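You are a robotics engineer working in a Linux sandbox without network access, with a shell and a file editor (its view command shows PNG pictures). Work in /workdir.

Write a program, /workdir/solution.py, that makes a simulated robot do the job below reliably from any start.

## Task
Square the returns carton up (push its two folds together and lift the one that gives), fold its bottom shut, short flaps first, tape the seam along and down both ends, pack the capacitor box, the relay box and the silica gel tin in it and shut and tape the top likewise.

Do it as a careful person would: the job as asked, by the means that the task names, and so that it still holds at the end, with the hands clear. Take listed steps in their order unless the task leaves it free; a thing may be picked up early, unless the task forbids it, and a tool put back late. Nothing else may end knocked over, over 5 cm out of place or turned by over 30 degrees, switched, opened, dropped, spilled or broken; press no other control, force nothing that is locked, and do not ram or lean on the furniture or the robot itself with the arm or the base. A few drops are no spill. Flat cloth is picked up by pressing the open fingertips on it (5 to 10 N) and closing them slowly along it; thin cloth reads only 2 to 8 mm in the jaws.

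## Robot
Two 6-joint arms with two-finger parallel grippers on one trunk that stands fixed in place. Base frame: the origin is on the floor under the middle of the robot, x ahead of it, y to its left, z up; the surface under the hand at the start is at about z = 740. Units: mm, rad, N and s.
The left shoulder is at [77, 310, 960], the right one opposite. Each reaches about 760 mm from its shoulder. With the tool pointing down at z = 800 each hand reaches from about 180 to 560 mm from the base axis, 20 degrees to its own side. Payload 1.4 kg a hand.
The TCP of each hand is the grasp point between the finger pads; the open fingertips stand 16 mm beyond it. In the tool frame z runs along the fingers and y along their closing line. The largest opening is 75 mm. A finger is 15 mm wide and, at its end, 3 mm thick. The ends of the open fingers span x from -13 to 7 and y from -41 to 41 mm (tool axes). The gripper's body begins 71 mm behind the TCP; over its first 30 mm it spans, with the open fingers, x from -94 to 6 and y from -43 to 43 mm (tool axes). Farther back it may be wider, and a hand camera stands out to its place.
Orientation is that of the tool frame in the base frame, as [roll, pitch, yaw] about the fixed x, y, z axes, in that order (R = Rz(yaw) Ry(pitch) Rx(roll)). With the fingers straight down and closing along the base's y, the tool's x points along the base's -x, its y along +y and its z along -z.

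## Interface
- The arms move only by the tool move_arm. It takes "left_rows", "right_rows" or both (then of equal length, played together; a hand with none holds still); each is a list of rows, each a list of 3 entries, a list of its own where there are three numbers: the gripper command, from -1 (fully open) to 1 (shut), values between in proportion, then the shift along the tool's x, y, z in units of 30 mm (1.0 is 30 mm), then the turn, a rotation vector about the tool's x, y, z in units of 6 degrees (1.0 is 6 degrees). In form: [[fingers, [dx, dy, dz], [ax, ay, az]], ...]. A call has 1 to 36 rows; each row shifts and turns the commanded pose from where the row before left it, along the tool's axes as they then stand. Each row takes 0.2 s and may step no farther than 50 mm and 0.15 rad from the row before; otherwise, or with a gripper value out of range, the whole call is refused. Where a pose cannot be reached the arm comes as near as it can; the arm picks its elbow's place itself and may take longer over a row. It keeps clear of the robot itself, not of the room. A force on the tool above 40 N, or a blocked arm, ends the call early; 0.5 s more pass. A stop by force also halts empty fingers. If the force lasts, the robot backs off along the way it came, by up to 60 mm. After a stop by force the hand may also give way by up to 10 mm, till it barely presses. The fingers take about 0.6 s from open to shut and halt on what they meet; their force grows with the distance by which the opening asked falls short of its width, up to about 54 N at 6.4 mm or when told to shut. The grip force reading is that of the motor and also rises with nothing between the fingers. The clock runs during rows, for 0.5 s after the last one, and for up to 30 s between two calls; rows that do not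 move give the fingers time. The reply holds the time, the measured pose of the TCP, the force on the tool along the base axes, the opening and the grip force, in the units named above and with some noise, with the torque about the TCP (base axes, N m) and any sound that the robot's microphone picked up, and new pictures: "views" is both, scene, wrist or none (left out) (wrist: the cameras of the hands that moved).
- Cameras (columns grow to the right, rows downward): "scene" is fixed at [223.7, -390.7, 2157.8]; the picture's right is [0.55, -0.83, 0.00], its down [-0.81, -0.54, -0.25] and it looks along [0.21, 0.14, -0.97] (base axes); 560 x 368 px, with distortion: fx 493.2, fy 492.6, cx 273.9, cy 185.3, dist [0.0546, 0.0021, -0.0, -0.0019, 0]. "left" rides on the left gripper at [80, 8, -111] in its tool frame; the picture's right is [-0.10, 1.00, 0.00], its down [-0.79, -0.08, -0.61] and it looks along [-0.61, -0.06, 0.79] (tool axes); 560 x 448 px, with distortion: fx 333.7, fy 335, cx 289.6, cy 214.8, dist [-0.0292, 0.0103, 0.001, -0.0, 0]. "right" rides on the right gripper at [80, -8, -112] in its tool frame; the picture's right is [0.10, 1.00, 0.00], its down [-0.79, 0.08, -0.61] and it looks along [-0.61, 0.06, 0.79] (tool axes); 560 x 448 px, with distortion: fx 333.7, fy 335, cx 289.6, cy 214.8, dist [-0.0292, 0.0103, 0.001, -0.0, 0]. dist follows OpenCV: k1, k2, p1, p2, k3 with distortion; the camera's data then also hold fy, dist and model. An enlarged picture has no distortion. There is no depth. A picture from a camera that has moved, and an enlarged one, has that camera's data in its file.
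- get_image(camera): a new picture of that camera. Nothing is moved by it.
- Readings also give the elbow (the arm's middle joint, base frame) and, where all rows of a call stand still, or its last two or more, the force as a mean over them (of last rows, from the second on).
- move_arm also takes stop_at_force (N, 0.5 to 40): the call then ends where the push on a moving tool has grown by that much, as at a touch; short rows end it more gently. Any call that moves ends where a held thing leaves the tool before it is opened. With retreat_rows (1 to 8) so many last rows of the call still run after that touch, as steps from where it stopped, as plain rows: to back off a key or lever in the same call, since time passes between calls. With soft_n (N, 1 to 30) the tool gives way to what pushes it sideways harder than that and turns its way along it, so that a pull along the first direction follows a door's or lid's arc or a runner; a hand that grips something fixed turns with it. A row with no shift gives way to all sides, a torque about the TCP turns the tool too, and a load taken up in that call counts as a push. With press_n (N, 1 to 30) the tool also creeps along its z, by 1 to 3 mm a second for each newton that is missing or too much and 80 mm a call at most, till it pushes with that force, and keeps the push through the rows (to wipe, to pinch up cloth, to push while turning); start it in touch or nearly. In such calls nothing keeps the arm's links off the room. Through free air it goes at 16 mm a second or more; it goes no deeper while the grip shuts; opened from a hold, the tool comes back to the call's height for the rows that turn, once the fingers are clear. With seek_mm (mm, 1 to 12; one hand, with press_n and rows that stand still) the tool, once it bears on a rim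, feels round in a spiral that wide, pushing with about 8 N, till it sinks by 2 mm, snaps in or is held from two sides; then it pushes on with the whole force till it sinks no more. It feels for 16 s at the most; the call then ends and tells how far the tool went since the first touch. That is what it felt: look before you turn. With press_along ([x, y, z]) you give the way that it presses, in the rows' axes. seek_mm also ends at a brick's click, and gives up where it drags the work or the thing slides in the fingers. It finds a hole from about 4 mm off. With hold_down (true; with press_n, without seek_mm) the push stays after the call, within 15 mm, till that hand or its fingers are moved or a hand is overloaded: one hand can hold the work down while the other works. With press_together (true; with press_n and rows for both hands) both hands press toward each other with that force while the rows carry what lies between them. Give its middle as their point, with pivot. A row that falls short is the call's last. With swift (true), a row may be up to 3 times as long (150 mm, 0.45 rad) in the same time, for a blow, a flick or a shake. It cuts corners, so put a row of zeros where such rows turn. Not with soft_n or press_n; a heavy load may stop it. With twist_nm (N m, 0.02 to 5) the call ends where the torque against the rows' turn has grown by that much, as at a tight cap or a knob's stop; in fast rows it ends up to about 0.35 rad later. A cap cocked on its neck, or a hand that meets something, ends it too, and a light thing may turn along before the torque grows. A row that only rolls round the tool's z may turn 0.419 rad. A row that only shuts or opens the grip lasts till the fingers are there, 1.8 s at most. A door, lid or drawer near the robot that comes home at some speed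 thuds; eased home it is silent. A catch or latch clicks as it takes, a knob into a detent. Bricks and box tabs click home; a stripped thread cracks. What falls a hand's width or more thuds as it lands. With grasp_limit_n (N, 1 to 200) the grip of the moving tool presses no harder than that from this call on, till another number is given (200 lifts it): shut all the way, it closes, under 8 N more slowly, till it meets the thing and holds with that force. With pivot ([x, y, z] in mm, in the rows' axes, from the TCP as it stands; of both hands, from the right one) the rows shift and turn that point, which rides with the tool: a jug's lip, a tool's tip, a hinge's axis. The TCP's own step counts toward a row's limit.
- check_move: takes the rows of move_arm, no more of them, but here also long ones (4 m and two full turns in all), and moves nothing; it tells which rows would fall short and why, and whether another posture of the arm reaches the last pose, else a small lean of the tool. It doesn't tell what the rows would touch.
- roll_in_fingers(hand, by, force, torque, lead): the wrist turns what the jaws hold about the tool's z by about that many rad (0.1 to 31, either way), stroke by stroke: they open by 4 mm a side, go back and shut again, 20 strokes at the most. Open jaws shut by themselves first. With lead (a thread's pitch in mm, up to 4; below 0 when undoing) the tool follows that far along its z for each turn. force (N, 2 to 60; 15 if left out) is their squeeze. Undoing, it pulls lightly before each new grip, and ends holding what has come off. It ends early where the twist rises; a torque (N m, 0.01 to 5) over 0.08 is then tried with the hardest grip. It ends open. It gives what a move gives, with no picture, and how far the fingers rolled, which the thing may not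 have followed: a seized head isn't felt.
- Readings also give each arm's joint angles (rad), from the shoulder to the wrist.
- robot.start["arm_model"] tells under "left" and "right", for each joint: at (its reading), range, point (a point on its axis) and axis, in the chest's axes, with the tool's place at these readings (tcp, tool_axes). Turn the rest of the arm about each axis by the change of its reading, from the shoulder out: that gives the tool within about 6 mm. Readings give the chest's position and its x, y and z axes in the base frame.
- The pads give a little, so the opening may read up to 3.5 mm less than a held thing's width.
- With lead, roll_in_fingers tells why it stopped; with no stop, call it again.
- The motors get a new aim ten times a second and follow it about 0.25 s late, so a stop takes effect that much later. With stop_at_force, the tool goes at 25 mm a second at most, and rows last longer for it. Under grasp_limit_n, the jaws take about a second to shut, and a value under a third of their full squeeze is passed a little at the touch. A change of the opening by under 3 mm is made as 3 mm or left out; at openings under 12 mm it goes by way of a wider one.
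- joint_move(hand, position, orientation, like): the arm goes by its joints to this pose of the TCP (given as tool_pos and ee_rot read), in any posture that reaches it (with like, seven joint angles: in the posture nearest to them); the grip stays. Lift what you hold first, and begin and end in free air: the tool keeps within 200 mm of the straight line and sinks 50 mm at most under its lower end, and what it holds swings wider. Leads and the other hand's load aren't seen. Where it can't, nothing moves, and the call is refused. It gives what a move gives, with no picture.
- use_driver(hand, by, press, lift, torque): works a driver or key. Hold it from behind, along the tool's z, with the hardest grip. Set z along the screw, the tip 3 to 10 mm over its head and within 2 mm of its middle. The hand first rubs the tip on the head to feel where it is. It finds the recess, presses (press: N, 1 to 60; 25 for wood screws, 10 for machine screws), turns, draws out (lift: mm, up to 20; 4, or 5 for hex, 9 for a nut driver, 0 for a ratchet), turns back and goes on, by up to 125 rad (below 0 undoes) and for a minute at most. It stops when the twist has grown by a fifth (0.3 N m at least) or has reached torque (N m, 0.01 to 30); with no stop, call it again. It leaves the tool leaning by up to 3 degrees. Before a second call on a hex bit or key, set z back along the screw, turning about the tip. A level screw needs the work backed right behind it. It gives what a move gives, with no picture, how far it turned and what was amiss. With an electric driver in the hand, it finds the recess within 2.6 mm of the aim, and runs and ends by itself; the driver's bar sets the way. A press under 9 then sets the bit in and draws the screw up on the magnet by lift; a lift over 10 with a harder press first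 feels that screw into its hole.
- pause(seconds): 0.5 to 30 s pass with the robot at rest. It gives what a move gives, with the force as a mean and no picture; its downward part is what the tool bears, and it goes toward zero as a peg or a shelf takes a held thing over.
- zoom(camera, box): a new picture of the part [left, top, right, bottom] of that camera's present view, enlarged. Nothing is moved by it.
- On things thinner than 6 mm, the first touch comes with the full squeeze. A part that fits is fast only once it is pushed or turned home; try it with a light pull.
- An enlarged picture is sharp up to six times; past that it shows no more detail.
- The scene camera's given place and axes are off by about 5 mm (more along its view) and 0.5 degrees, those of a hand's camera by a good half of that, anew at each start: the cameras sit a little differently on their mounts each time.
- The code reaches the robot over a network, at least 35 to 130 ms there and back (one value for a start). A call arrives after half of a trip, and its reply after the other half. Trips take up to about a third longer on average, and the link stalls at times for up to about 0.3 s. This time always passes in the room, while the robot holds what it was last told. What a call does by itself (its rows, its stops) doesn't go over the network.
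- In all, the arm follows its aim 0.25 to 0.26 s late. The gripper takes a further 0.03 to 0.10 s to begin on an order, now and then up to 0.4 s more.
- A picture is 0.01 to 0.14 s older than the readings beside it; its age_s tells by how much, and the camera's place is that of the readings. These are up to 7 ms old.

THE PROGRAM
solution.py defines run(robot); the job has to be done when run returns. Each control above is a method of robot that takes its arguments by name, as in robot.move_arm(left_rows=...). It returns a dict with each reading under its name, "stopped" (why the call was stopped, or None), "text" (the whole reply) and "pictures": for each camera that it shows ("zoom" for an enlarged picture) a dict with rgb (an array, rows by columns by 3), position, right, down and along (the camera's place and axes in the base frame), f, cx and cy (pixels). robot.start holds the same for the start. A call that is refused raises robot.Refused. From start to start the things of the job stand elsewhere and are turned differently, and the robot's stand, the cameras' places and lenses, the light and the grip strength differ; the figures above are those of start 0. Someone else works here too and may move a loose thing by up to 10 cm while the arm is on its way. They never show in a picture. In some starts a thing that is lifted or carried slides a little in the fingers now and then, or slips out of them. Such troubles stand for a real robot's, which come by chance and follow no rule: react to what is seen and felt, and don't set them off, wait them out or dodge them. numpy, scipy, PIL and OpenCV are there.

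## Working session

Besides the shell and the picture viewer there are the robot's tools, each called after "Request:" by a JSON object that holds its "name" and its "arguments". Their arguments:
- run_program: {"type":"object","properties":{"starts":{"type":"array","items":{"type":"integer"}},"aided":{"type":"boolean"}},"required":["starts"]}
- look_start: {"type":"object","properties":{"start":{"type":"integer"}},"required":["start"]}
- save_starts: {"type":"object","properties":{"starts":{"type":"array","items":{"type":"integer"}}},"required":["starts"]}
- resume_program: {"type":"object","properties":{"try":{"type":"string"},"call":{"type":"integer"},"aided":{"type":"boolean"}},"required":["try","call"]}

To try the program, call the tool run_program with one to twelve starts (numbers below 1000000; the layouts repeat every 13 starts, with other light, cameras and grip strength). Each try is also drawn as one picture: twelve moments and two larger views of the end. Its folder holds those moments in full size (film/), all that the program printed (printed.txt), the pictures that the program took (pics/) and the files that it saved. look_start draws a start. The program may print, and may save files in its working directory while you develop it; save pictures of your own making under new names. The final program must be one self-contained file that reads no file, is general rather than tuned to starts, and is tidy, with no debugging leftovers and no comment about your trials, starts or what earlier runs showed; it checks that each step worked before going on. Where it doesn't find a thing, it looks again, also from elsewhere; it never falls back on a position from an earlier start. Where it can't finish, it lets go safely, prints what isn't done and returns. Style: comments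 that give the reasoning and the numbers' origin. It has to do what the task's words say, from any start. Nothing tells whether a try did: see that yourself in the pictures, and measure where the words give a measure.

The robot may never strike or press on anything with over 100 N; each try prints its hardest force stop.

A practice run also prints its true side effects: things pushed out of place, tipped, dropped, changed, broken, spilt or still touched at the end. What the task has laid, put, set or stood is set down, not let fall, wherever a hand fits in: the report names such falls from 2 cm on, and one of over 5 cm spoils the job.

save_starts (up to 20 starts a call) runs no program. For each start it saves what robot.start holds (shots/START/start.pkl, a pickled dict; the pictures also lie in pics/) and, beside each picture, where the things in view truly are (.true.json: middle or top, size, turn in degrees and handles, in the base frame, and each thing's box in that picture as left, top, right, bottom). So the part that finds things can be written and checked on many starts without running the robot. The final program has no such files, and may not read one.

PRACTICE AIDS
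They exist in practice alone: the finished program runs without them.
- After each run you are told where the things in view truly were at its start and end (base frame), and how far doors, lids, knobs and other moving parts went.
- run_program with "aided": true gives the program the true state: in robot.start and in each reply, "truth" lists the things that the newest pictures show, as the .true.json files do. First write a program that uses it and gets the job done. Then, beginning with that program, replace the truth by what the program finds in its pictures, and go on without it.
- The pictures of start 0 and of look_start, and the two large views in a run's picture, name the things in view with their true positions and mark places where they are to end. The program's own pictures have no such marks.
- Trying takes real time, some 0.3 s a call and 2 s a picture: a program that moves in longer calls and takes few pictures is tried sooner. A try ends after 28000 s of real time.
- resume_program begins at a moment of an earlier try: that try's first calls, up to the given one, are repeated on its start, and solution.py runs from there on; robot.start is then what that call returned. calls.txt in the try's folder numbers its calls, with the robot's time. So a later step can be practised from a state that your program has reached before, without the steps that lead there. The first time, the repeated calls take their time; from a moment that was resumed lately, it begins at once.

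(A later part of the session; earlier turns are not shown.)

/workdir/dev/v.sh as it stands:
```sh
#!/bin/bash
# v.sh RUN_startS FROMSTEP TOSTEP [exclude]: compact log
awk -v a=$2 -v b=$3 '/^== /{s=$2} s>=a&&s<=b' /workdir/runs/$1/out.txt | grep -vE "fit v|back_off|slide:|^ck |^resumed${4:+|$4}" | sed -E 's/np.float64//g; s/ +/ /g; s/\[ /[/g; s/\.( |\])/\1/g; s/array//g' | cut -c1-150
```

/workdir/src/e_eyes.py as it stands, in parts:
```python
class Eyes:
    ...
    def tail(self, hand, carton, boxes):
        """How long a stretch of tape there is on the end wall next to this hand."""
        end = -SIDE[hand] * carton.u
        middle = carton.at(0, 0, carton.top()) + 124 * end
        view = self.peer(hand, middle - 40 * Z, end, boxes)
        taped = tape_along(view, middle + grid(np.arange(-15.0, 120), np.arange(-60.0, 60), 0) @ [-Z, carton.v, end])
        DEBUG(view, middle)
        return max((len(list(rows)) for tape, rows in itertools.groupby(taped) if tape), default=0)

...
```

View /tmp/a.png

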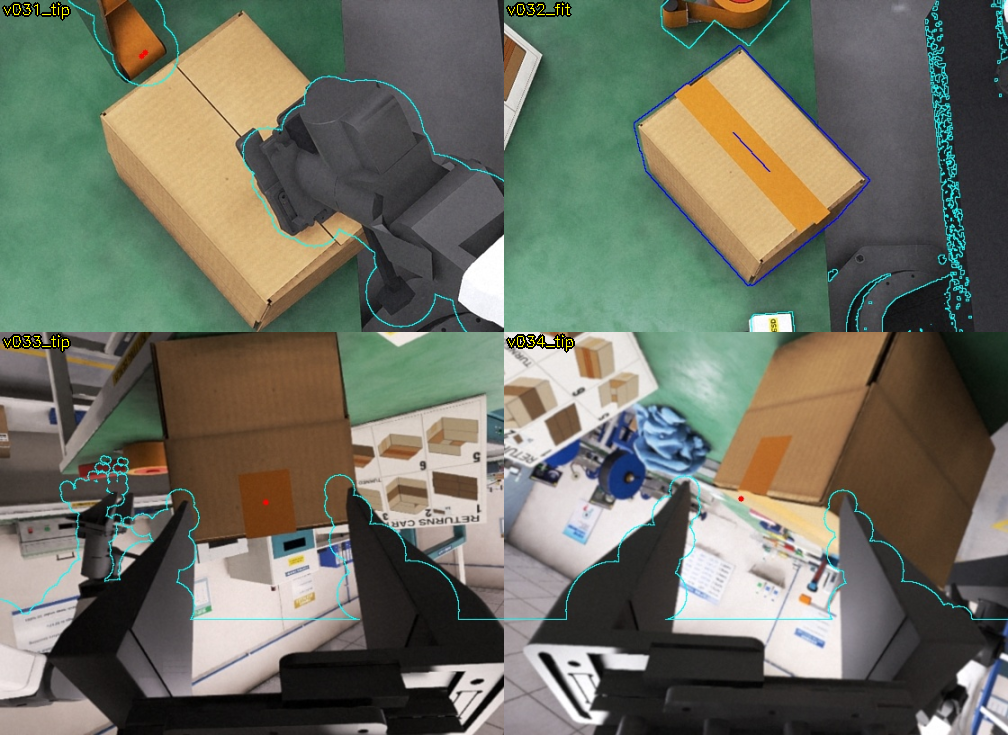

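```bash
cd /workdir; python3 - <<'EOF'
import sys; sys.path.insert(0,'dev'); from sub import *
sub('e_eyes.py','np.arange(-15.0, 120)','np.arange(-45.0, 135)')
EOF
cat src/g_folding.py
```

```text
class Folding(Bench):
    """Squares the carton up, folds its flaps and turns it over."""

    def square_up(self):
        if self.carton.skew < 35:
            self.shove(self.opening_spot(), lambda flat: self.opening_room(flat)[0] > 7 and self.rising(self.opened(flat))[0] > 2)
            flat = self.carton
            self.lift_fold(min(24 + 2 * self.trial, 29))
            self.look(flat, skew=8)
        self.expect(self.carton.skew >= 35, "the carton's fold did not give")

    @staticmethod
    def opened(flat):
        x, y, _ = -68 * flat.u - 8 * flat.v
        return flat.moved(x=x, y=y).but(skew=70)

    def opening_room(self, flat):
        """The room for opening the flat carton where it lies, and the left hand's lean and slant."""
        arms, others = self.arms, self.others()
        landings = np.array([flat.at(u, 0, 0) for u in (-235, -215, 215, 235)])
        bare = min(self.gap(landings).min() - 8, self.gap(flat.rim() - 15 * flat.u).min() + 14)
        if bare < 5 or abs(flat.yaw - 5) > 27:
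            return min(bare, 0), None
        right = arms.least_room("right", [tip("right", down(flat.yaw, lean, side), flat.at(u, 0, height)) for u, height, lean, side in (
            (230, 10, 10, -10), (140, 20, 10, -10), (110, 140, 24, -15), (-50, 145, 32, -15))], others, 1)
        ways = list(itertools.product((5, 15, 25, 35), (-33, -42)))
        poses = [stack(tip("left", down(flat.yaw, lean, min(side, slant)), flat.at(u, 0, 8)) for lean, side in ways)
                 for u, slant in ((-245, 0), (-200, 0), (-228, -48))]
        # In an arm that is nearly stretched, the joints' friction reads as a large force and stops the push.
        rooms = np.min([arms.room("left", *pose, others, 1) for pose in poses] + [100 * inverse("left", *poses[1])[1] - 14], 0)
        best = np.argmax(np.minimum(rooms, 16))
        return min(bare, right, rooms[best]), ways[best]

    def opening_spot(self):
        """A place near the work spot where the flat carton can be opened, even if it lies 2 cm off, and then stood up."""
        spots = []
        for yaw in (2, 12, 20, -8):
            flats = [self.carton.but(x=x, y=y, yaw=yaw) for y in range(-420, -119, 20)
                     for x in np.arange(max(360, self.table.near + 70), 501, 20)]
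            rooms = np.float32([min(self.opening_room(flat)[0], 14) for flat in flats]).reshape(16, -1)
            scores = (rooms + cv2.erode(rooms, np.ones((3, 3)))).ravel()
            scores -= [0.03 * np.linalg.norm(self.opened(flat).middle[:2] - FOLD_SPOTS[0, :2]) for flat in flats]
            for i in np.argsort(-scores)[:6]:
                spots.append((scores[i] + min(self.rising(self.opened(flats[i]).moved(x=-12, y=-12))[0], 6), flats[i]))
            score, spot = max(spots, key=lambda spot: spot[0])
            if score > 30:
                break
        return spot

    def lift_fold(self, hardest):
        """The left fingertip stands against the left fold. The right one pushes the other fold toward
        it and lifts. The walls buckle under some 20 N, and that fold swings up on its 170 mm wall."""
        arms, flat, u = self.arms, self.carton, self.carton.u
        ajar = flat.skew > 11  # after a go that was broken off; it then needs no hard push
        start, pad, push = flat.skew if ajar else 2.0, vec(-3, 5, 6), hardest
        left = flat.at(-141 - 85 * np.cos(start * DEG), 0, 1)
        right = flat.at(310 - 85 * np.cos(start * DEG), 0, 0)  # where that fold would lie if it were flat
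        lean, side = self.opening_room(flat)[1]

        def poses(angle, force=None, inward=0.0, out=0.0, up=0.0):
            if force is None:  # the toggle's push falls off quickly as the wall rises
                force = np.interp(angle, (6.5, 9.2, 9.9, 10.5, 12, 15, 20, 30, 45, 75), (13, 16, *push * vec(1, 0.85, 0.7, 0.55, 0.4), 8, 5.5, 3))
            fold = (inward + 170 * (1 - np.cos(angle * DEG))) * -u + (4 + 168 * np.sin(angle * DEG)) * Z
            # The right finger overhangs a little: it then bears on the upper wall, which buckles soonest.
            R = down(flat.yaw, np.interp(angle, (10, 90), (10, 32)), np.interp(angle, (10, 60), (-10, -15)))
            held = down(flat.yaw, lean, np.interp(angle, (60, 105), (side, -48)))
            return {"left": tip("left", held, left - out * u + up * Z, 0.85 * force * u - max(3.5, 0.3 * force) * (up == 0) * Z),
                    "right": place("right", R, pad, right + fold + out * u + up * Z, -force * unit(410 * u + fold))}

        def swing(angles, step=12):
            """Along its finger the left arm is so stiff that a few millimetres make 30 N, and the tip's
            reading drifts by that much as load and slant change. So its aim follows that reading."""
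            finger = arms.pose("left")[1][:, 2]
            left[:] += finger * (finger @ (arms.point("left") - left))
            return arms.move(*[poses(max(angle, start)) for angle in angles], step=step)

        def buckle():
            """How soft the arms are depends on their posture, so the push is raised until it reads right."""
            nonlocal push
            for _ in range(4):
                if not swing((9.9, 9.9), 3):
                    return False
                short = hardest - u @ (arms.force("right") - arms.force("left")) / 2
                if short < 1 or push > 37 or before - span() > 25:
                    break
                push += min(1.2 * short, 5)
            return True

        def span():
            return np.linalg.norm(arms.point("right", pad) - arms.point("left"))

        arms.travel(poses(2, 0, up=22), self.boxes(), dict(left=1, right=1))
        self.expect(self.still_there(), "the carton has been moved")
        left[2] += arms.land("left") - TABLE_Z
        right[2] += arms.land("right") - TABLE_Z
        # The slanted left finger would dig into the mat if it slid, so the carton is pushed up to it.
        arms.move(poses(start, 0), poses(start, 3, 20), poses(start, 5, 38), poses(start, 5 if ajar else 11, 38), step=5, settle=3)
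        gave, before = ajar or self.both_bear(dict(left=u, right=-u), 7.5), span()
        left[:] = arms.point("left")
        right += u * ((arms.point("right", pad) - right) @ u + 170 * (1 - np.cos(start * DEG)))
        # The folds of a carton that has not opened stay as far apart; at 40 degrees they are 23 mm closer.
        gave = (gave and (ajar or swing((6.5, 9.2), 3) and buckle())
                and swing((*np.arange(10.5, 21, 1.5), *range(22, 41, 3))) and (ajar or 11 < before - span() < 45))
        # A crease springs back by a good third of its bend, so the walls are taken well beyond square.
        if (gave or MOCK) and all(swing(range(angle, angle + 13, 3)) for angle in range(46, 107, 15)):
            arms.wait(8)
            for angle in (113, 93):
                swing(range(angle, angle - 20, -4), 10)
            arms.move({"left": arms.shifted("left", -20 * u + 25 * Z), "right": arms.shifted("right", 70 * u + 10 * Z)}, step=10)
            self.carton = self.opened(flat)
        else:
            # The fingertips draw back level at first, or the left one would lift its fold.
            for out, up in ((20, 2), (25, 40)):
                arms.move({h: (p - (out + 20 * (h == "right")) * SIDE[h] * u + up * Z, R) for h in HANDS for p, R in [arms.pose(h)]}, step=6)

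    def take_flaps(self, grips):
        """Pinches flaps of the working end ({hand: arguments of Carton.pinch})."""
        arms = self.arms
        arms.travel({h: self.carton.pinch(*grip, back=60) for h, grip in grips.items()},
                    self.boxes(), dict.fromkeys(grips, -0.5))
        self.expect(self.still_there(), "the carton has been moved")
        self.expect(arms.move({h: self.carton.pinch(*grip) for h, grip in grips.items()}, step=12), "a finger met a flap's edge")
        arms.fingers(dict.fromkeys(grips, 1), 4, grasp_limit_n=45)
        self.mind_flaps(grips)

    def mind_flaps(self, hands):
        self.expect(all(1 < self.arms.width(hand) < 8 for hand in hands), "a flap is not in the jaws")

    def read_flaps(self, *sides):
        view = self.look(skew=4)
        for side in sides:
            self.carton = self.carton.bent(side, flap_angle(view, self.carton, side))

    def leave_flaps(self, carton, grips):
        self.mind_flaps(grips)
        self.arms.grip.update(dict.fromkeys(grips, 0.2))
        for back in (0, 65):
            self.arms.move({h: carton.pinch(*grip, back=back) for h, grip in grips.items()}, step=15, settle=2)

    def pinch_rooms(self, hand, grips, stages):
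        """The room for each of some grips on one flap, the least over stages (carton, back)."""
        side = grips[0][0]
        return np.min([self.arms.room(hand, *stack(c.pinch(*grip, back=back) for grip in grips), self.others() + c.boxes(side),
                                      0, pinched=[c.flap_box(side)]) for c, back in stages], 0)

    def twist(self, farthest):
        """Takes the open sleeve by both short flaps and draws them past each other, to bend its creases
        beyond square. On the way it is carried to the work spot, just clear of the table."""
        arms, now = self.arms, self.carton
        square = self.free_spot(now.but(skew=90))
        twisted = self.free_spot(now.but(skew=farthest), FOLD_SPOTS + vec(0, 0, 0.3 * (90 - farthest)), 4)
        there, back = now.way_to(twisted, 6), twisted.way_to(square, 5)
        stages = [(now, 60), *((c, 0) for c in there + back), (square, 65)]
        grips = {}
        # A flap may be bent outward by up to 24 degrees, which eases the wrist, and it still springs back.
        for hand, side in (("left", LEFT), ("right", RIGHT)):
            options = list(itertools.product([side], (0, -25, 25, 45), range(-60, 46, 15), (1, -1), (0, -12, -24)))
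            rooms = self.pinch_rooms(hand, options, stages)
            if rooms.max() < -2:
                self.bring(FOLD_SPOTS)
                raise Trouble("the short flaps were out of reach")
            grips[hand] = options[np.argmax(np.minimum(rooms, 12) - np.abs(options) @ vec(0, 0.03, 0.03, 0, 0.2))]
            print("   grip", grips[hand], rooms.max())

        def poses(carton, up=5.0):
            return {h: (p + up * Z, R) for h in HANDS for p, R in [carton.pinch(*grips[h])]}

        self.take_flaps(grips)
        arms.move(*map(poses, there), step=12, swing=0.07)
        arms.wait(1 if farthest == 90 else 15)
        arms.move(*map(poses, back), poses(square, 0), step=12, swing=0.07)
        self.carton = square
        self.leave_flaps(square, grips)
        self.look(now, skew=8)

    def true_up(self):
        """The creases spring back by some 35 degrees. A sleeve that is left askew by over 15 degrees
        collapses when its flaps are pushed. A shove would shear it, so it is also shifted by its flaps."""
        askew = 90 - self.carton.skew
        if abs(askew) > 9 + 2 * self.trial:
            self.twist(90 + np.sign(askew) * (38 + 3 * self.trial) + askew / 4)
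        elif not self.stands_at(self.carton, FOLD_SPOTS):
            self.twist(90)
        self.expect(abs(self.carton.skew - 90) < 9 + 2 * self.trial, "the carton does not stay square")

    def rising(self, lying):
        """Plans how a lying sleeve is stood up by the upper flap of its near end: gives the room, the hand,
        its grip and the way. The far lower edge slides in until the weight is over it, and is then the pivot."""
        upright = self.free_spot(lying.but(pitch=90, skew=max(lying.skew, 70)))
        edge = lying.but(pitch=45).outline()[..., 2].argmin()
        start, end = (c.outline().reshape(-1, 3)[edge] for c in (lying, upright))
        way = []
        for pitch in (0, 12, 24, 36, 48, 58, 68, 78, 87):
            t = min(pitch / 58, 1)
            c = lying.moved(pitch=pitch, yaw=t * (upright.yaw - lying.yaw), skew=t * (upright.skew - lying.skew))
            x, y, _ = start + t * (end - start) - c.outline().reshape(-1, 3)[edge]
            # The flap bends a little on the way, which spares the wrist a third of the turn.
            way.append(c.moved(x=x, y=y).bent(FAR, np.interp(pitch, (0, 12, 75, 87), (-15, -5, 7, 19))))
        grips = list(itertools.product([FAR], range(-75, 76, 25), range(-60, 61, 15), (1, -1)))
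        rooms = np.array([np.minimum(self.pinch_rooms(hand, [(*grip, -15) for grip in grips], [(lying, 60), (lying, 0)]),
                                     self.pinch_rooms(hand, grips, [(c, 0) for c in way[2::2]] + [(way[-1], 65)])) for hand in HANDS])
        # Held in the middle and straight on, the carton is least inclined to twist. After a failure, other grips get a chance.
        worth = np.minimum(2 * rooms, 11 + rooms / 2).clip(max=22) - np.abs(grips) @ vec(0, 0.07, 0.08, 0)
        hand, grip = np.unravel_index(np.argmax(worth + 2 * self.trial * self.arms.random.random(worth.shape)), worth.shape)
        return rooms[hand, grip], HANDS[hand], grips[grip], way

    def stand_up(self):
        if self.carton.pitch > 45:
            return
        self.square_up()
        self.shove(self.free_spot(self.carton, FOLD_SPOTS + 25 * X), lambda lying: self.rising(lying)[0] > -2)
        lying = self.carton
        room, hand, grip, way = self.rising(lying)
        print("   grip", hand, grip, room)
        self.eyes.make_way(np.array([c.outline() for c in way]), self.boxes(), [OTHER[hand]])
        self.take_flaps({hand: (*grip, -15)})
        # Carried a little high, the lower edge slides without catching on the mat.
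        poses = [c.pinch(*grip) for c in (*way[1:], way[-1])]
        self.arms.move(*[{hand: (p + up * Z, R)} for (p, R), up in zip(poses, (3, 8, 12, 12, 12, 12, 10, 6, 0))], step=15)
        self.carton = way[-1].but(pitch=90, flaps=OPEN)
        self.leave_flaps(way[-1], {hand: grip})
        self.look(lying, skew=8)
        self.expect(self.carton.pitch > 45, "the carton did not stand up")

    def place_for_folding(self):
        if self.carton.under == OPEN and not any(self.carton.flaps[1::2]):
            self.true_up()
        else:
            self.bring(FOLD_SPOTS)

    def fingertip_on(self, hand, carton, side, alongs, stages, squarely=6):
        """Chooses how a fingertip pushes a flap, 65 mm from its hinge and preferably at the first of some
        places along it. Gives the poses for that: by the flap's angle, the tip's distance outside it, its
        lift and its force."""
        def pose(stance, angle, off, up=0.0, force=0.0):
            heading, lean, tilt, along = stance
            hinge, half, out, normal = carton.flap(side, angle)
            return tip(hand, down(carton.yaw + heading, lean, tilt),
                       hinge + 65 * out - off * normal + np.multiply.outer(along, unit(half)) + up * Z, force * normal if force else None)

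        options = vec(*itertools.product(range(-120, 106, 15), range(-3, 79, 9), range(-36, 37, 9), alongs))
        rooms = np.min([self.arms.room(hand, *pose(options.T, *stage), self.others() + carton.bent(side, stage[0]).boxes(), 1,
                                       self.arms.balls(OTHER[hand])) for stage in stages], 0)
        # The flat side of a finger holds on the board, whereas its narrow edge slips.
        edgewise, _, square = np.abs(carton.flap(side, stages[1][0])[3] @ pose(options.T, 0, 0)[1]).T
        best = np.argmax(np.minimum(rooms, 12) - 8 * edgewise + squarely * np.minimum(square, 0.9) - 0.1 * np.abs(options[:, 3] - alongs[0]))
        print("   grip", hand, side, options[best], rooms[best].round(), edgewise[best].round(2), square[best].round(2))
        return functools.partial(pose, options[best])

    def flare(self):
        """Standing the carton up leaves the far flap leaning in, and a few degrees of that block the short
        flaps. The right hand holds the near flap, and the left fingertip pushes the far one out."""
        arms, carton = self.arms, self.carton
        grips = list(itertools.product([NEAR], (0, 25, 50), range(-45, 46, 15), (1, -1), (0, -8)))
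        rooms = self.pinch_rooms("right", grips, [(carton, 60), (carton, 0)])
        grip = grips[np.argmax(np.minimum(rooms, 15) - np.abs(grips) @ vec(0, 0.02, 0.03, 0, 0.3))]
        self.eyes.make_way(carton.outline(), self.boxes(), ["left"])
        self.take_flaps({"right": grip})
        p, R = carton.pinch(*grip)
        pose = self.fingertip_on("left", carton, FAR, (40, 55, 25), ((0, -38, 48), (0, -38), (0, -13), (-26, -13)))

        def poses(angle, off, up=0.0, force=0.0):
            return {"left": pose(angle, off, up, -force), "right": place("right", R, 0 * Z, p, -force * carton.v - 2 * Z)}

        arms.travel({"left": pose(0, -38, 48)}, self.boxes(), {"left": 1})
        self.expect(arms.move(poses(0, -38), poses(0, -3), poses(-13, -3, 0, 4), poses(-26, -3, 0, 6), step=8, settle=8), "a finger met a flap's edge")
        arms.move(poses(-5, -3), poses(0, -38), poses(0, -38, 48), step=12)
        self.leave_flaps(carton, {"right": grip})
        self.carton = carton.bent(FAR, -2)
        self.look(skew=5)

    def fold_short_flaps(self):
        """A fingertip on each short flap pushes it in beyond square, so that it stays nearly shut.
        Pushing off the middle, toward the sharp corners, squares a skewed carton on the way."""
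        if self.carton.flaps == OPEN:
            self.place_for_folding()
            self.flare()
        self.place_for_folding()
        arms, carton = self.arms, self.carton
        # Over the goods there is room for 115 degrees: the flap's edge then comes down to 64 mm.
        farthest = 115 if carton.under == SHUT else 125
        aside = np.clip(0.7 * (90 - carton.skew), -19, 19)

        @functools.cache
        def state(angle):
            return carton.but(skew=np.interp(angle, (0, 25), (carton.skew, 90))).bent(LEFT, angle).bent(RIGHT, angle)

        def pose(hand, stance, angle, off=3.0):
            heading, tilt, slant = stance
            hinge, half, out, normal = state(angle).flap(LEFT if hand == "left" else RIGHT)
            R = turn(carton.v, -SIDE[hand] * slant * DEG) @ turn(carton.u, tilt * DEG) @ down(carton.yaw - heading * SIDE[hand])
            return tip(hand, R, hinge + 66 * out - off * normal + aside * unit(half))

        def stance(hand, headings, slants, stages):
            other_half = box(carton.at(200 * SIDE[hand], 0, 300), (400, 600, 600), carton.frame)
            return vec(*arms.easiest(hand, itertools.product(headings, (10, 20, 0, 30), slants),
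                                     lambda stance: [pose(hand, stance, *stage) for stage in stages],
                                     self.others() + state(farthest).boxes() + [other_half], 1, 12))

        # Squeezed from end to end, the sleeve shears unless the fingertips hold on the flaps, as only
        # their flat sides do. From 55 degrees on the flaps brace it, and the hands turn to fit in it.
        first = {h: stance(h, (0, 15), (30, 40, 20), ((0, 45), (0,), (30,), (55,))) for h in HANDS}
        last = {h: stance(h, (60, 75, 90, 45, 105, 30), (20, 10, 30, 40), ((65, 30), (90,), (farthest,))) for h in HANDS}

        def poses(angle, off=3.0, turned=1.0):
            return {h: pose(h, first[h] + turned * (last[h] - first[h]), angle, off) for h in HANDS}

        print("   grip", first, last, [round(arms.least_room(h, [poses(a, 3, np.interp(a, (55, 95), (0, 1)))[h] for a in range(0, farthest + 1, 5)], self.others() + state(farthest).boxes(), 1)) for h in HANDS])
        arms.travel(poses(0, 45, 0), self.boxes(), dict(left=1, right=1))
        self.expect(self.still_there(), "the carton has been moved")
        way = [poses(angle, turned=np.interp(angle, (55, 95), (0, 1))) for angle in np.linspace(0, farthest, 14)]
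        self.expect(arms.move(*way, step=7), "a short flap is blocked")
        arms.wait(20)
        arms.move(*[poses(angle) for angle in np.linspace(farthest, 65, 5)], poses(65, 30), step=12)
        self.carton = state(75)
        self.read_flaps(LEFT, RIGHT)
        self.expect(min(self.carton.flaps[1::2]) > 45, "a short flap stands open")
        self.carton = self.carton.bent(LEFT, 75).bent(RIGHT, 75)

    def fold_long_flap(self, side):
        """The left hand takes a long flap by its corner, with the fingers along it, and bends it in. For the
        first one, the right hand holds the short flaps down meanwhile, or their edges would block it.
        From 69 degrees on the lower jaw would meet the wall, and a push no longer slides the light carton.
        So the right fingertip takes over and holds the flap flat; let go, it rests at about 50 degrees."""
        if self.trial:
            self.read_flaps(side)
        if self.carton.flaps[side] > 44:
            return
        self.bring(FOLD_SPOTS)
        arms, carton, s = self.arms, self.carton, 1 if side == FAR else -1
        grip, held = (side, 103 * s, -74 * s, -s), carton.bent(LEFT, 88).bent(RIGHT, 88).bent(side, 69)

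        def bend(*angles):
            way = [{"left": carton.bent(side, max(angle, carton.flaps[side])).pinch(*grip)} for angle in angles]
            self.expect(arms.move(*way, step=12), "a long flap is blocked")

        def back_of_fingers(heading, height):
            # Leaning by 39 degrees, the fingers' sloping backs lie level across both flaps.
            R = down(carton.yaw + heading, 39, 0, 180)
            return place("right", R, vec(-53, 0, -25), carton.at(0, -38, carton.top() - 6 + height))

        self.take_flaps({"left": grip})
        if side == FAR and carton.flaps[FAR] < 25:
            swept = [carton.bent(FAR, angle).flap_box(FAR) for angle in (0, 16, 32, 48)]
            heading = arms.easiest("right", range(92, 50, -6), lambda o: [back_of_fingers(o, up) for up in (48, -12)],
                                   self.others() + swept, 1, 15)
            arms.travel({"right": back_of_fingers(heading, 48)}, self.boxes(), {"right": 1})
            arms.move({"right": back_of_fingers(heading, -12)}, step=7)
            bend(*range(0, 49, 8))
            arms.move({"right": back_of_fingers(heading, 45)}, step=10)
        else:
            bend(*range(0, 49, 8))
        bend(55, 62, 69)
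        self.carton = held.bent(side, 27)
        pose = self.fingertip_on("right", held, side, (-25 * s, -5 * s), ((69, 40), (69, 13), (90, 13), (90, 13, 60)), 40)
        arms.travel({"right": pose(69, 40)}, self.others() + held.boxes(), {"right": 1})
        # The fingertip has to bear the flap before the jaws leave it, or they would drag the carton along.
        arms.move({"right": pose(69, 3)}, {"right": pose(74, 1, force=6.5)}, step=5, settle=3)
        self.leave_flaps(held.bent(side, 62), {"left": grip})
        arms.move(*[{"right": pose(angle, 1, force=7)} for angle in (80, 86, 92)], step=4, settle=2)
        arms.wait(12)
        p, R = arms.pose("right")
        arms.move(*[{"right": (p + up * Z + s * out * carton.v, R)} for up, out in ((0, 0), (25, 4), (70, 25))], step=10)
        self.carton = held.bent(side, 52)
        self.read_flaps(side)
        self.expect(self.carton.flaps[side] > 44 - self.trial, "a long flap stands open")

    def tip_over(self):
        """Lifts the carton between two fingertips, which press its end walls toward the open end.
        Its weight swings that end toward the robot and up. Upside down, it is taken off the middle
        of those walls, so as to fall the right way; it then hangs some 30 degrees short of upright.
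        It is set on its lowest edge and rolled down flat."""
        arms, before = self.arms, self.carton
        after = self.free_spot(before.but(pitch=90))
        aside = 18 if before.pitch < 0 else 4
        start, end = (c.middle + c.axes @ vec(aside / np.tan(c.skew * DEG), aside, 34) for c in (before, after))
        end, edge = end - 6 * Z, after.at(0, -89, -6)
        rolling = [edge + turn(after.u, back * DEG) @ (end - edge) for back in np.linspace(14 + 1.8 * aside, 0, 5)]
        clear = 12 + np.linalg.norm((before.outline() - start) @ np.c_[before.v, Z], axis=-1).max()
        first, last = (vec(x, y, TABLE_Z + clear) for x, y, _ in (start, rolling[0]))
        way = [*((first + t * (last - first), t) for t in np.linspace(0, 1, 5)), *((where, 1) for where in rolling)]
        stages = [(start, 0, 24), (start, 0, 0), *((where, t, 0) for where, t in way[::2]), (end, 1, 0), (end, 1, 28)]

        def frame(t):
            return turn(Z, t * (after.yaw - before.yaw) * DEG) @ before.frame

        def pose(hand, stance, where, t, out, force=0.0):
            heading, slant, by, at_last = stance
            R = frame(t) @ turn(X, (at_last + (1 - t) * by) * DEG) @ turn(Y, -SIDE[hand] * slant * DEG) @ down(90 + heading)
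            inward = SIDE[hand] * frame(t)[:, 0]
            return tip(hand, R, where - (124 + out) * inward, force * inward if force else None)

        def room(hand, options, where, t, out):
            boxes = self.others() + (before.boxes() if where is start else [box(where, (248, 400, 400), frame(t))])
            return arms.room(hand, *pose(hand, options.T, where, t, out), boxes, 1)

        # The flat side of a finger holds best on the board, and the more the wrists turn along, the less the tips have to slip.
        options = vec(*itertools.product(range(0, 360, 20), (26, 38, 50), (0, 30, 60, 90), range(-30, 46, 15)))
        headings, slants, turns, _ = options.T
        worth = 0.05 * (np.minimum(turns, 60 - before.pitch) - np.abs(wrap(headings, 180))) - 0.02 * slants
        stances = {h: options[np.argmax(np.min([room(h, options, *stage) for stage in stages], 0).clip(max=12) + worth)] for h in HANDS}
        print("   grip", stances, [min(room(h, stances[h][None], *stage)[0] for stage in stages).round() for h in HANDS])

        def poses(*stage):
            return {h: pose(h, stances[h], *stage) for h in HANDS}

        arms.travel(poses(*stages[0]), self.boxes(), dict(left=1, right=1))
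        self.expect(self.still_there(), "the carton has been moved")
        arms.move(poses(start, 0, 4), poses(start, 0, 0, 8), step=6, settle=3)
        self.expect(self.both_bear(dict(left=before.u, right=-before.u), 7), "the fingertips missed the carton")
        arms.move(*[poses(*stage, 0, 8) for stage in way[:5]], step=10, swing=0.07, settle=3)
        arms.move(*[poses(*stage, 0, 8) for stage in way[5:]], step=8, settle=2)
        arms.move(poses(end, 1, 10), poses(*stages[-1]), step=5)
        self.carton = after

    def turn_over(self):
        if self.carton.flaps == SHUT:
            self.carton = self.carton.but(pitch=-90, flaps=OPEN, under=SHUT)
        for _ in range(4):
            pitch = pitch_of(self.look(), self.carton)
            if pitch != self.carton.pitch:
                self.carton = self.carton.but(pitch=pitch)
                self.look()
            if pitch == 90:
                return
            self.bring(FOLD_SPOTS)
            self.tip_over()
        raise Trouble("the carton did not turn over")
```

```bash
cd /workdir; dev/v.sh 090_start105 1 2 | head -90
```

```text
== 1 open the carton call=15 t=27 real=43 cpu=7
 shove C(500,-260,y12,p0,s2) -> C(500,-260,y12,p0,s2) [(([-160., -100., 10]), ([0.4, 0 , -0.9])), (([160., 100., 10]), ([0 , 0.4, -0.9]))]
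 land:94 STOP t=50 | l [373 -10 748] e=[0 0 0] F=[3 -1 2]
 land left 748
 land:94 STOP t=53 | r [416 -388 750] e=[0 0 0] F=[0 1 1]
 land right 750
 look t=79 C(498,-273,y13,p0,s2)
 T [462 -193 742] y13 t0 mid=[481 -276]
 land:94 STOP t=89 | l [445 -54 727] e=[0 0 0] F=[0 0 0]
 land left 727
 land:94 STOP t=90 | r [555 -499 761] e=[0 0 0] F=[-2 1 -1]
 land right 761
 lift_fold:99 t=95 | l [445 -67 735] e=[0 1 -2] F=[2 -1 -1] | r [542 -423 756] e=[2 -1 0] F=[1 0 0]
 lift_fold:116 t=97 | l [439 -47 736] e=[-1 0 0] F=[1 -1 0] | r [554 -465 758] e=[2 -2 0] F=[-3 0 1]
WARN reach right -0.07 [-21.8 79.2 13.8 76.6 5.3 -34.1]
 | right hand out of reach, approached as far as the arm can: row 10 (row 10: the arm can't take that pose from this posture; short by 4.0 mm and 0.0 
 lift_fold:116 STOP t=99 | l [433 -25 772] e=[0 0 0] F=[-1 0 0] | r [564 -501 792] e=[0 0 0] F=[-2 1 1]
 look t=103 C(498,-273,y13,p0,s2)
 T [462 -193 742] y13 t0 mid=[481 -276]
Trying to open the carton: the carton's fold did not give.
WARN reach right -0.04 [-21.2 77.7 17.7 73.4 5.2 -33.3]
WARN reach right -0.04 [-21.2 77.7 17.7 73.4 5.2 -33.3]
 look t=108 C(498,-273,y13,p0,s2)
 T [462 -193 742] y13 t0 mid=[481 -276]
WARN reach right -0.04 [-21.2 77.7 17.7 73.4 5.2 -33.3]
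 land:94 STOP t=134 | l [446 -53 727] e=[0 0 0] F=[2 0 1]
 land left 727
 land:94 STOP t=137 | r [552 -498 742] e=[0 0 0] F=[3 0 1]
 land right 742
 lift_fold:99 t=142 | l [442 -53 727] e=[-4 14 -8] F=[0 7 3] | r [558 -455 741] e=[17 -30 4] F=[2 -8 -1]
 swing:77 t=145 | l [439 -53 727] e=[-2 21 -13] F=[-1 13 3] | r [563 -446 763] e=[26 -44 7] F=[6 -14 0]
 swing:77 t=148 | l [423 -56 730] e=[-15 30 -19] F=[-3 17 6] | r [574 -435 765] e=[42 -67 6] F=[6 -18 1]
 swing:77 t=150 | l [418 -55 730] e=[-20 36 -25] F=[-8 21 9] | r [583 -426 766] e=[54 -74 6] F=[10 -22 2]
 swing:77 t=152 | l [415 -55 731] e=[-22 39 -29] F=[-9 23 6] | r [587 -421 767] e=[61 -80 5] F=[10 -24 3]
 swing:77 t=156 | l [425 -48 728] e=[-14 9 -5] F=[-4 6 3] | r [542 -414 843] e=[8 -15 3] F=[-1 -4 0]
 swing:77 t=158 | l [426 -47 728] e=[-14 6 -4] F=[-3 3 1] | r [532 -378 880] e=[7 -11 4] F=[3 -3 1]
 swing:77 t=160 | l [429 -46 727] e=[-11 5 -3] F=[-1 2 0] | r [521 -340 900] e=[5 -9 4] F=[2 -3 4]
 swing:77 t=162 | l [435 -43 725] e=[-5 6 -4] F=[-2 2 0] | r [513 -298 909] e=[6 -8 5] F=[0 -2 6]
 swing:77 t=164 | l [437 -44 724] e=[-3 4 -4] F=[-2 1 0] | r [499 -249 901] e=[2 -3 2] F=[1 -1 2]
 swing:77 t=166 | l [439 -44 724] e=[-1 6 -3] F=[-1 4 -1] | r [489 -216 886] e=[2 -8 2] F=[-1 -3 3]
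 swing:77 t=177 | l [440 -48 726] e=[-1 2 -1] F=[0 1 -2] | r [501 -264 902] e=[1 -1 0] F=[-1 -2 0]
 swing:77 t=180 | l [440 -50 727] e=[0 1 -1] F=[0 1 -1] | r [515 -321 899] e=[1 0 0] F=[-2 0 -1]
 lift_fold:111 t=182 | l [438 -33 753] e=[1 -1 1] F=[1 0 -1] | r [531 -387 910] e=[1 2 1] F=[-2 0 0]
 look t=186 C(472,-206,y16,p0,s71)
 T [450 -183 742] y16 t0 mid=[460 -217] LW=66
== 2 stand it up call=80 t=186 real=321 cpu=37
 grip left (2, 25, -60, -1) 5.992236179352006
 take_flaps:124 t=200 | l [371 -252 907] e=[0 1 0] F=[-1 4 1] w=56.0
 take_flaps:125 t=202 | l [372 -252 905] e=[0 1 -1] F=[0 -2 0]
Trying to stand it up: a flap is not in the jaws.
 look t=214 C(478,-208,y16,p0,s69)
 T [454 -182 742] y16 t0 mid=[465 -219] LW=63
 grip left (2, 25, -60, -1) 7.1637513393988606
 take_flaps:124 t=230 | l [380 -257 908] e=[2 0 3] F=[-1 2 0] w=56.3
 take_flaps:125 t=233 | l [380 -257 905] e=[2 0 0] F=[0 0 0] w=0.6
Trying to stand it up: a flap is not in the jaws.
 look t=244 C(478,-209,y16,p0,s68)
 T [455 -182 742] y16 t0 mid=[466 -221] LW=62
 grip left (2, 25, -60, -1) 7.311263402021795
 take_flaps:124 t=258 | l [377 -259 906] e=[-1 1 2] F=[0 2 2] w=56.3
 take_flaps:125 t=260 | l [378 -259 905] e=[-1 1 1] F=[-1 0 0]
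Trying to stand it up: a flap is not in the jaws.
 look t=272 C(478,-209,y16,p0,s68)
 T [455 -181 742] y16 t0 mid=[466 -220] LW=62
 grip left (2, 25, -60, -1) 7.235638427374136
 take_flaps:124 t=283 | l [379 -260 907] e=[0 0 3] F=[0 2 0] w=56.0
 take_flaps:125 t=286 | l [379 -260 905] e=[0 0 1] F=[0 0 0]
Trying to stand it up: a flap is not in the jaws.
 look t=297 C(478,-209,y16,p0,s68)
 T [455 -181 742] y16 t0 mid=[466 -220] LW=62
 grip left (2, 25, -60, -1) 7.286464783308655
 take_flaps:124 t=309 | l [379 -258 907] e=[1 2 3] F=[-1 3 0] w=56.3
 take_flaps:125 t=311 | l [379 -258 905] e=[1 2 2] F=[-1 1 0]
Trying to stand it up: a flap is not in the jaws.
GAVE UP stand it up
 T [455 -181 742] y16 t0 mid=[466 -220] LW=61
END t=323
 T end cap[470 149 769]y34t0 [455 -181 742] y16 t0 mid=[466 -220] LW=61 rel[350 190 766]y-103t0 sil[309 97 768]y163t11
```

```bash
cd /workdir; dev/v.sh 090_start108 1 1 | head -75
```

```text
== 1 open the carton call=20 t=37 real=68 cpu=8
 shove C(440,-360,y20,p0,s2) -> C(440,-360,y20,p0,s2) [(([-160., 0., 10]), ([0.4, 0.3, -0.8])), (([160., 0., 10]), ([0., 0., -1]))]
 land:94 STOP t=56 | l [441 -210 762] e=[0 0 0] F=[0 2 2]
 land left 762
 land:94 STOP t=58 | r [394 -528 754] e=[0 0 0] F=[-1 0 1]
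 land right 754
 look t=78 C(437,-367,y18,p0,s2)
 T [408 -276 742] y18 t0 mid=[434 -357]
 land:94 STOP t=86 | l [368 -152 750] e=[0 0 0] F=[-1 1 2]
 land left 750
 land:94 STOP t=89 | r [510 -586 744] e=[0 0 0] F=[-1 0 2]
 land right 744
 lift_fold:99 t=94 | l [369 -158 754] e=[-3 7 -6] F=[-1 2 -1] | r [502 -539 742] e=[10 -22 5] F=[-1 -5 3]
 lift_fold:116 t=97 | l [363 -138 754] e=[0 1 -2] F=[2 -2 -2] | r [514 -574 744] e=[-1 3 1] F=[-4 2 1]
WARN reach right -0.05 [-32.3 80.9 13.8 72.4 4.2 -49 ]
 | right hand out of reach, approached as far as the arm can: row 10 (row 10: the arm can't take that pose from this posture; short by 4.0 mm and 0.0 
 lift_fold:116 STOP t=100 | l [356 -115 793] e=[0 0 0] F=[2 -1 -1] | r [527 -614 783] e=[0 0 0] F=[-2 1 1]
WARN reach right -0.03 [-32.7 74.5 23.4 68.3 3.7 -46.9]
 look t=106 C(434,-356,y19,p0,s2)
 T [403 -265 742] y19 t0 mid=[431 -345]
Trying to open the carton: the carton's fold did not give.
 look t=111 C(434,-356,y19,p0,s2)
 T [403 -265 742] y19 t0 mid=[431 -345]
 land:94 STOP t=134 | l [361 -143 750] e=[0 0 0] F=[0 1 2]
 land left 750
 land:94 STOP t=137 | r [509 -576 743] e=[0 0 0] F=[0 1 2]
 land right 743
 lift_fold:99 t=141 | l [362 -149 754] e=[-3 6 -6] F=[0 2 -1] | r [499 -528 742] e=[8 -23 5] F=[3 -6 4]
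 swing:77 t=145 | l [357 -145 752] e=[-10 22 -16] F=[-2 10 5] | r [506 -516 761] e=[22 -38 5] F=[2 -10 0]
 swing:77 t=148 | l [356 -144 752] e=[-15 33 -26] F=[-4 17 6] | r [516 -507 762] e=[39 -59 6] F=[4 -15 0]
 swing:77 t=150 | l [354 -144 752] e=[-17 38 -31] F=[-2 16 8] | r [520 -501 762] e=[47 -69 5] F=[6 -18 1]
 swing:77 t=152 | l [352 -143 752] e=[-21 44 -37] F=[-3 16 9] | r [522 -495 760] e=[53 -78 2] F=[8 -20 3]
 swing:77 t=154 | l [351 -143 752] e=[-23 49 -42] F=[-7 21 7] | r [526 -490 761] e=[61 -88 0] F=[10 -23 2]
 swing:77 t=158 | l [350 -139 749] e=[-12 12 -10] F=[-4 6 1] | r [493 -495 848] e=[13 -22 6] F=[3 -7 1]
 lift_fold:116 t=161 | l [344 -122 750] e=[0 -2 -1] F=[1 -2 -2] | r [505 -532 849] e=[-1 0 -1] F=[-2 1 0]
 lift_fold:116 t=164 | l [336 -101 790] e=[1 -2 0] F=[2 -2 -1] | r [519 -576 888] e=[0 -1 -1] F=[-2 1 -1]
 look t=169 C(422,-334,y20,p0,s2)
 T [390 -244 742] y21 t0 mid=[420 -323]
Trying to open the carton: the carton's fold did not give.
 look t=174 C(423,-334,y21,p0,s2)
 T [390 -244 742] y21 t0 mid=[420 -323]
 shove C(440,-360,y20,p0,s2) -> C(440,-360,y20,p0,s2) [(([-160., -100., 10]), ([0.4, -0.3, -0.8])), (([160., 100., 10]), ([0.4, 0.3, -0.8]))]
 land:94 STOP t=196 | l [273 -219 763] e=[0 0 0] F=[1 -1 2]
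 land left 763
 land:94 STOP t=198 | r [572 -451 756] e=[0 0 0] F=[1 1 1]
 land right 756
 look t=216 C(441,-357,y21,p0,s2)
 T [407 -267 742] y21 t0 mid=[437 -346]
 land:94 STOP t=224 | l [360 -146 750] e=[0 0 0] F=[0 0 1]
 land left 750
 land:94 STOP t=228 | r [522 -574 743] e=[0 0 0] F=[2 -2 2]
 land right 743
 lift_fold:99 t=232 | l [362 -155 756] e=[-4 4 -4] F=[-1 2 1] | r [515 -527 742] e=[12 -22 5] F=[1 -6 4]
 swing:77 t=235 | l [368 -173 771] e=[-1 0 0] F=[-1 1 1] | r [495 -479 754] e=[1 -2 -1] F=[-4 1 1]
 swing:77 t=239 | l [373 -187 783] e=[-1 0 0] F=[-1 2 0] | r [484 -440 754] e=[0 -1 -1] F=[-2 0 0]
 swing:77 t=243 | l [365 -165 761] e=[0 -4 4] F=[0 -1 1] | r [488 -471 839] e=[-1 2 -2] F=[2 -1 -1]
 lift_fold:116 t=245 | l [358 -147 762] e=[-1 0 -1] F=[1 -1 0] | r [502 -508 840] e=[0 0 -1] F=[-2 2 -1]
 lift_fold:116 t=248 | l [349 -125 801] e=[0 -1 -1] F=[1 -2 -1] | r [518 -549 879] e=[0 1 0] F=[2 -1 0]
 look t=253 C(385,-266,y12,p0,s2)
 T [365 -173 742] y12 t0 mid=[383 -256]
Trying to open the carton: the carton's fold did not give.
 look t=258 C(385,-266,y12,p0,s2)
 T [365 -173 742] y12 t0 mid=[383 -256]
 shove C(440,-360,y20,p0,s2) -> C(440,-360,y20,p0,s2) [(([-160., -100., 10]), ([0.4, -0.3, -0.8])), (([160., 100., 10]), ([0.4, 0.3, -0.8]))]
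 land:94 STOP t=281 | l [254 -130 760] e=[0 0 0] F=[0 0 1]
 land left 760
 land:94 STOP t=284 | r [515 -403 757] e=[0 0 0] F=[2 0 1]
 land right 757
 look t=307 C(443,-359,y20,p0,s2)
 T [411 -269 742] y20 t0 mid=[440 -349]
 land:94 STOP t=315 | l [366 -147 749] e=[0 0 0] F=[1 0 2]
 land left 749
 land:94 STOP t=318 | r [523 -575 745] e=[0 0 0] F=[2 0 -1]
 land right 745
 lift_fold:99 t=323 | l [365 -149 752] e=[-6 9 -7] F=[-1 4 2] | r [514 -525 743] e=[10 -18 5] F=[0 -4 -1]
```

```bash
cd /workdir; grep -h lineup runs/090_start*/out.txt | sed -E 's/array//g; s/\.[0-9]+//g; s/ +/ /g'; ls runs/090_start105/film; ls runs/090_start105/*.jpg | tail -12; cat dev/trace.py dev/mont.py
```

```text
 lineup [([7, 4, 0. ]), ([ 9, 10, -0. ])]
 lineup [([28, 8, 0. ]), ([14, -0, 0. ])]
 lineup [([ -2. , -24, 0. ]), ([10., -2., 0.])]
 lineup [([14, -8, -0. ]), ([ 11, -10, 0. ])]
 lineup [([ -5, -20, -0. ]), ([-14, 10, -0. ])]
 lineup [([ 4, -0, 0. ]), ([ 6, 4. , -0. ])]
 lineup [([2, 1, 0. ]), ([-1, 8, 0. ])]
 lineup [([ -6, -18, 0. ]), ([ 0, -11, 0. ])]
 lineup [([-0, -6, -0. ]), ([1, 4, 0. ])]
 lineup [([ -5, -13, -0. ]), ([ 2, -5, -0. ])]
 lineup [([10, 3, 0. ]), ([10, 11, 0. ])]
 lineup [([ 7, -8, -0. ]), ([ 2, -9. , 0. ])]
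00_0s.png
01_4s.png
02_27s.png
03_59s.png
04_79s.png
05_100s.png
06_137s.png
07_166s.png
08_197s.png
09_234s.png
10_281s.png
11_323s.png
runs/090_start105/v017_fit.jpg
runs/090_start105/v018_fit.jpg
runs/090_start105/v019_fit.jpg
runs/090_start105/v020_fit.jpg
runs/090_start105/v021_fit.jpg
runs/090_start105/v022_fit.jpg
runs/090_start105/v023_fit.jpg
runs/090_start105/v024_fit.jpg
runs/090_start105/v025_fit.jpg
runs/090_start105/v026_fit.jpg
runs/090_start105/v027_fit.jpg
runs/090_start105/v028_fit.jpg
# trace.py RUN_startS t0 t1: tips per call
import sys;sys.path.insert(0,'/workdir/dev')
from dbg import *
f=open(f'/workdir/runs/{sys.argv[1]}/log.pkl','rb');t0,t1=map(float,sys.argv[2:4]);hs=[h for h in HANDS if len(sys.argv)<5 or h[0] in sys.argv[4]]
try:
  while 1:
    c,g,r=pickle.load(f)
    if r['clock']>t1:break
    if r['clock']>t0:
        o=f"{r['clock']:.0f}"
        for h in hs:
            R=Rotation.from_euler('xyz',r[h+'_ee_rot']).as_matrix();p=vec(*r[h+'_tool_pos'])+R@FINGERTIP
            o+=f" | {p.round(1)} cmd {(c[h][0]+c[h][1]@FINGERTIP).round().astype(int)} F{np.round(r[h+'_wrist_force']).astype(int)} w{r[h+'_grip_width']}"
        print(o)
except EOFError:pass
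import sys,glob,cv2,numpy as np,os
# mont.py run pattern cols [scale]
run=sorted(glob.glob(f'/workdir/runs/{int(sys.argv[1]):03d}_*')) if sys.argv[1].isdigit() else [sys.argv[1]]
pats=sys.argv[2].split(',') if len(sys.argv)>2 else ['v*.png']
cols=int(sys.argv[3]) if len(sys.argv)>3 else 3
sc=float(sys.argv[4]) if len(sys.argv)>4 else 1
fs=[f for r in run for p in pats for f in sorted(glob.glob(r+'/'+p)) if f.endswith(('.png','.jpg'))]
ims=[cv2.imread(f) for f in fs]
W=int(560*sc);ims=[cv2.resize(i,(W,int(i.shape[0]*W/i.shape[1])),interpolation=cv2.INTER_AREA if sc<1 else cv2.INTER_CUBIC) for i in ims]
for i,f in zip(ims,fs):
    cv2.putText(i,os.path.basename(f)[:-4],(3,14),0,.5,(0,0,0),3);cv2.putText(i,os.path.basename(f)[:-4],(3,14),0,.5,(0,255,255),1)
rows=[]
for i in range(0,len(ims),cols):
    r=ims[i:i+cols];h=max(a.shape[0] for a in r);o=np.zeros((h,W*cols,3),np.uint8)
    for j,a in enumerate(r):o[:a.shape[0],j*W:(j+1)*W]=a
    rows.append(o)
cv2.imwrite('/tmp/a.png',np.vstack(rows));print(len(ims),'pics')
```

```bash
cd /workdir; python3 dev/mont.py runs '090_start105/film/0[29]*.png,090_start105/film/10*.png,090_start105/v02[5-7]*.jpg' 3 0.9
```

```text
6 pics
```

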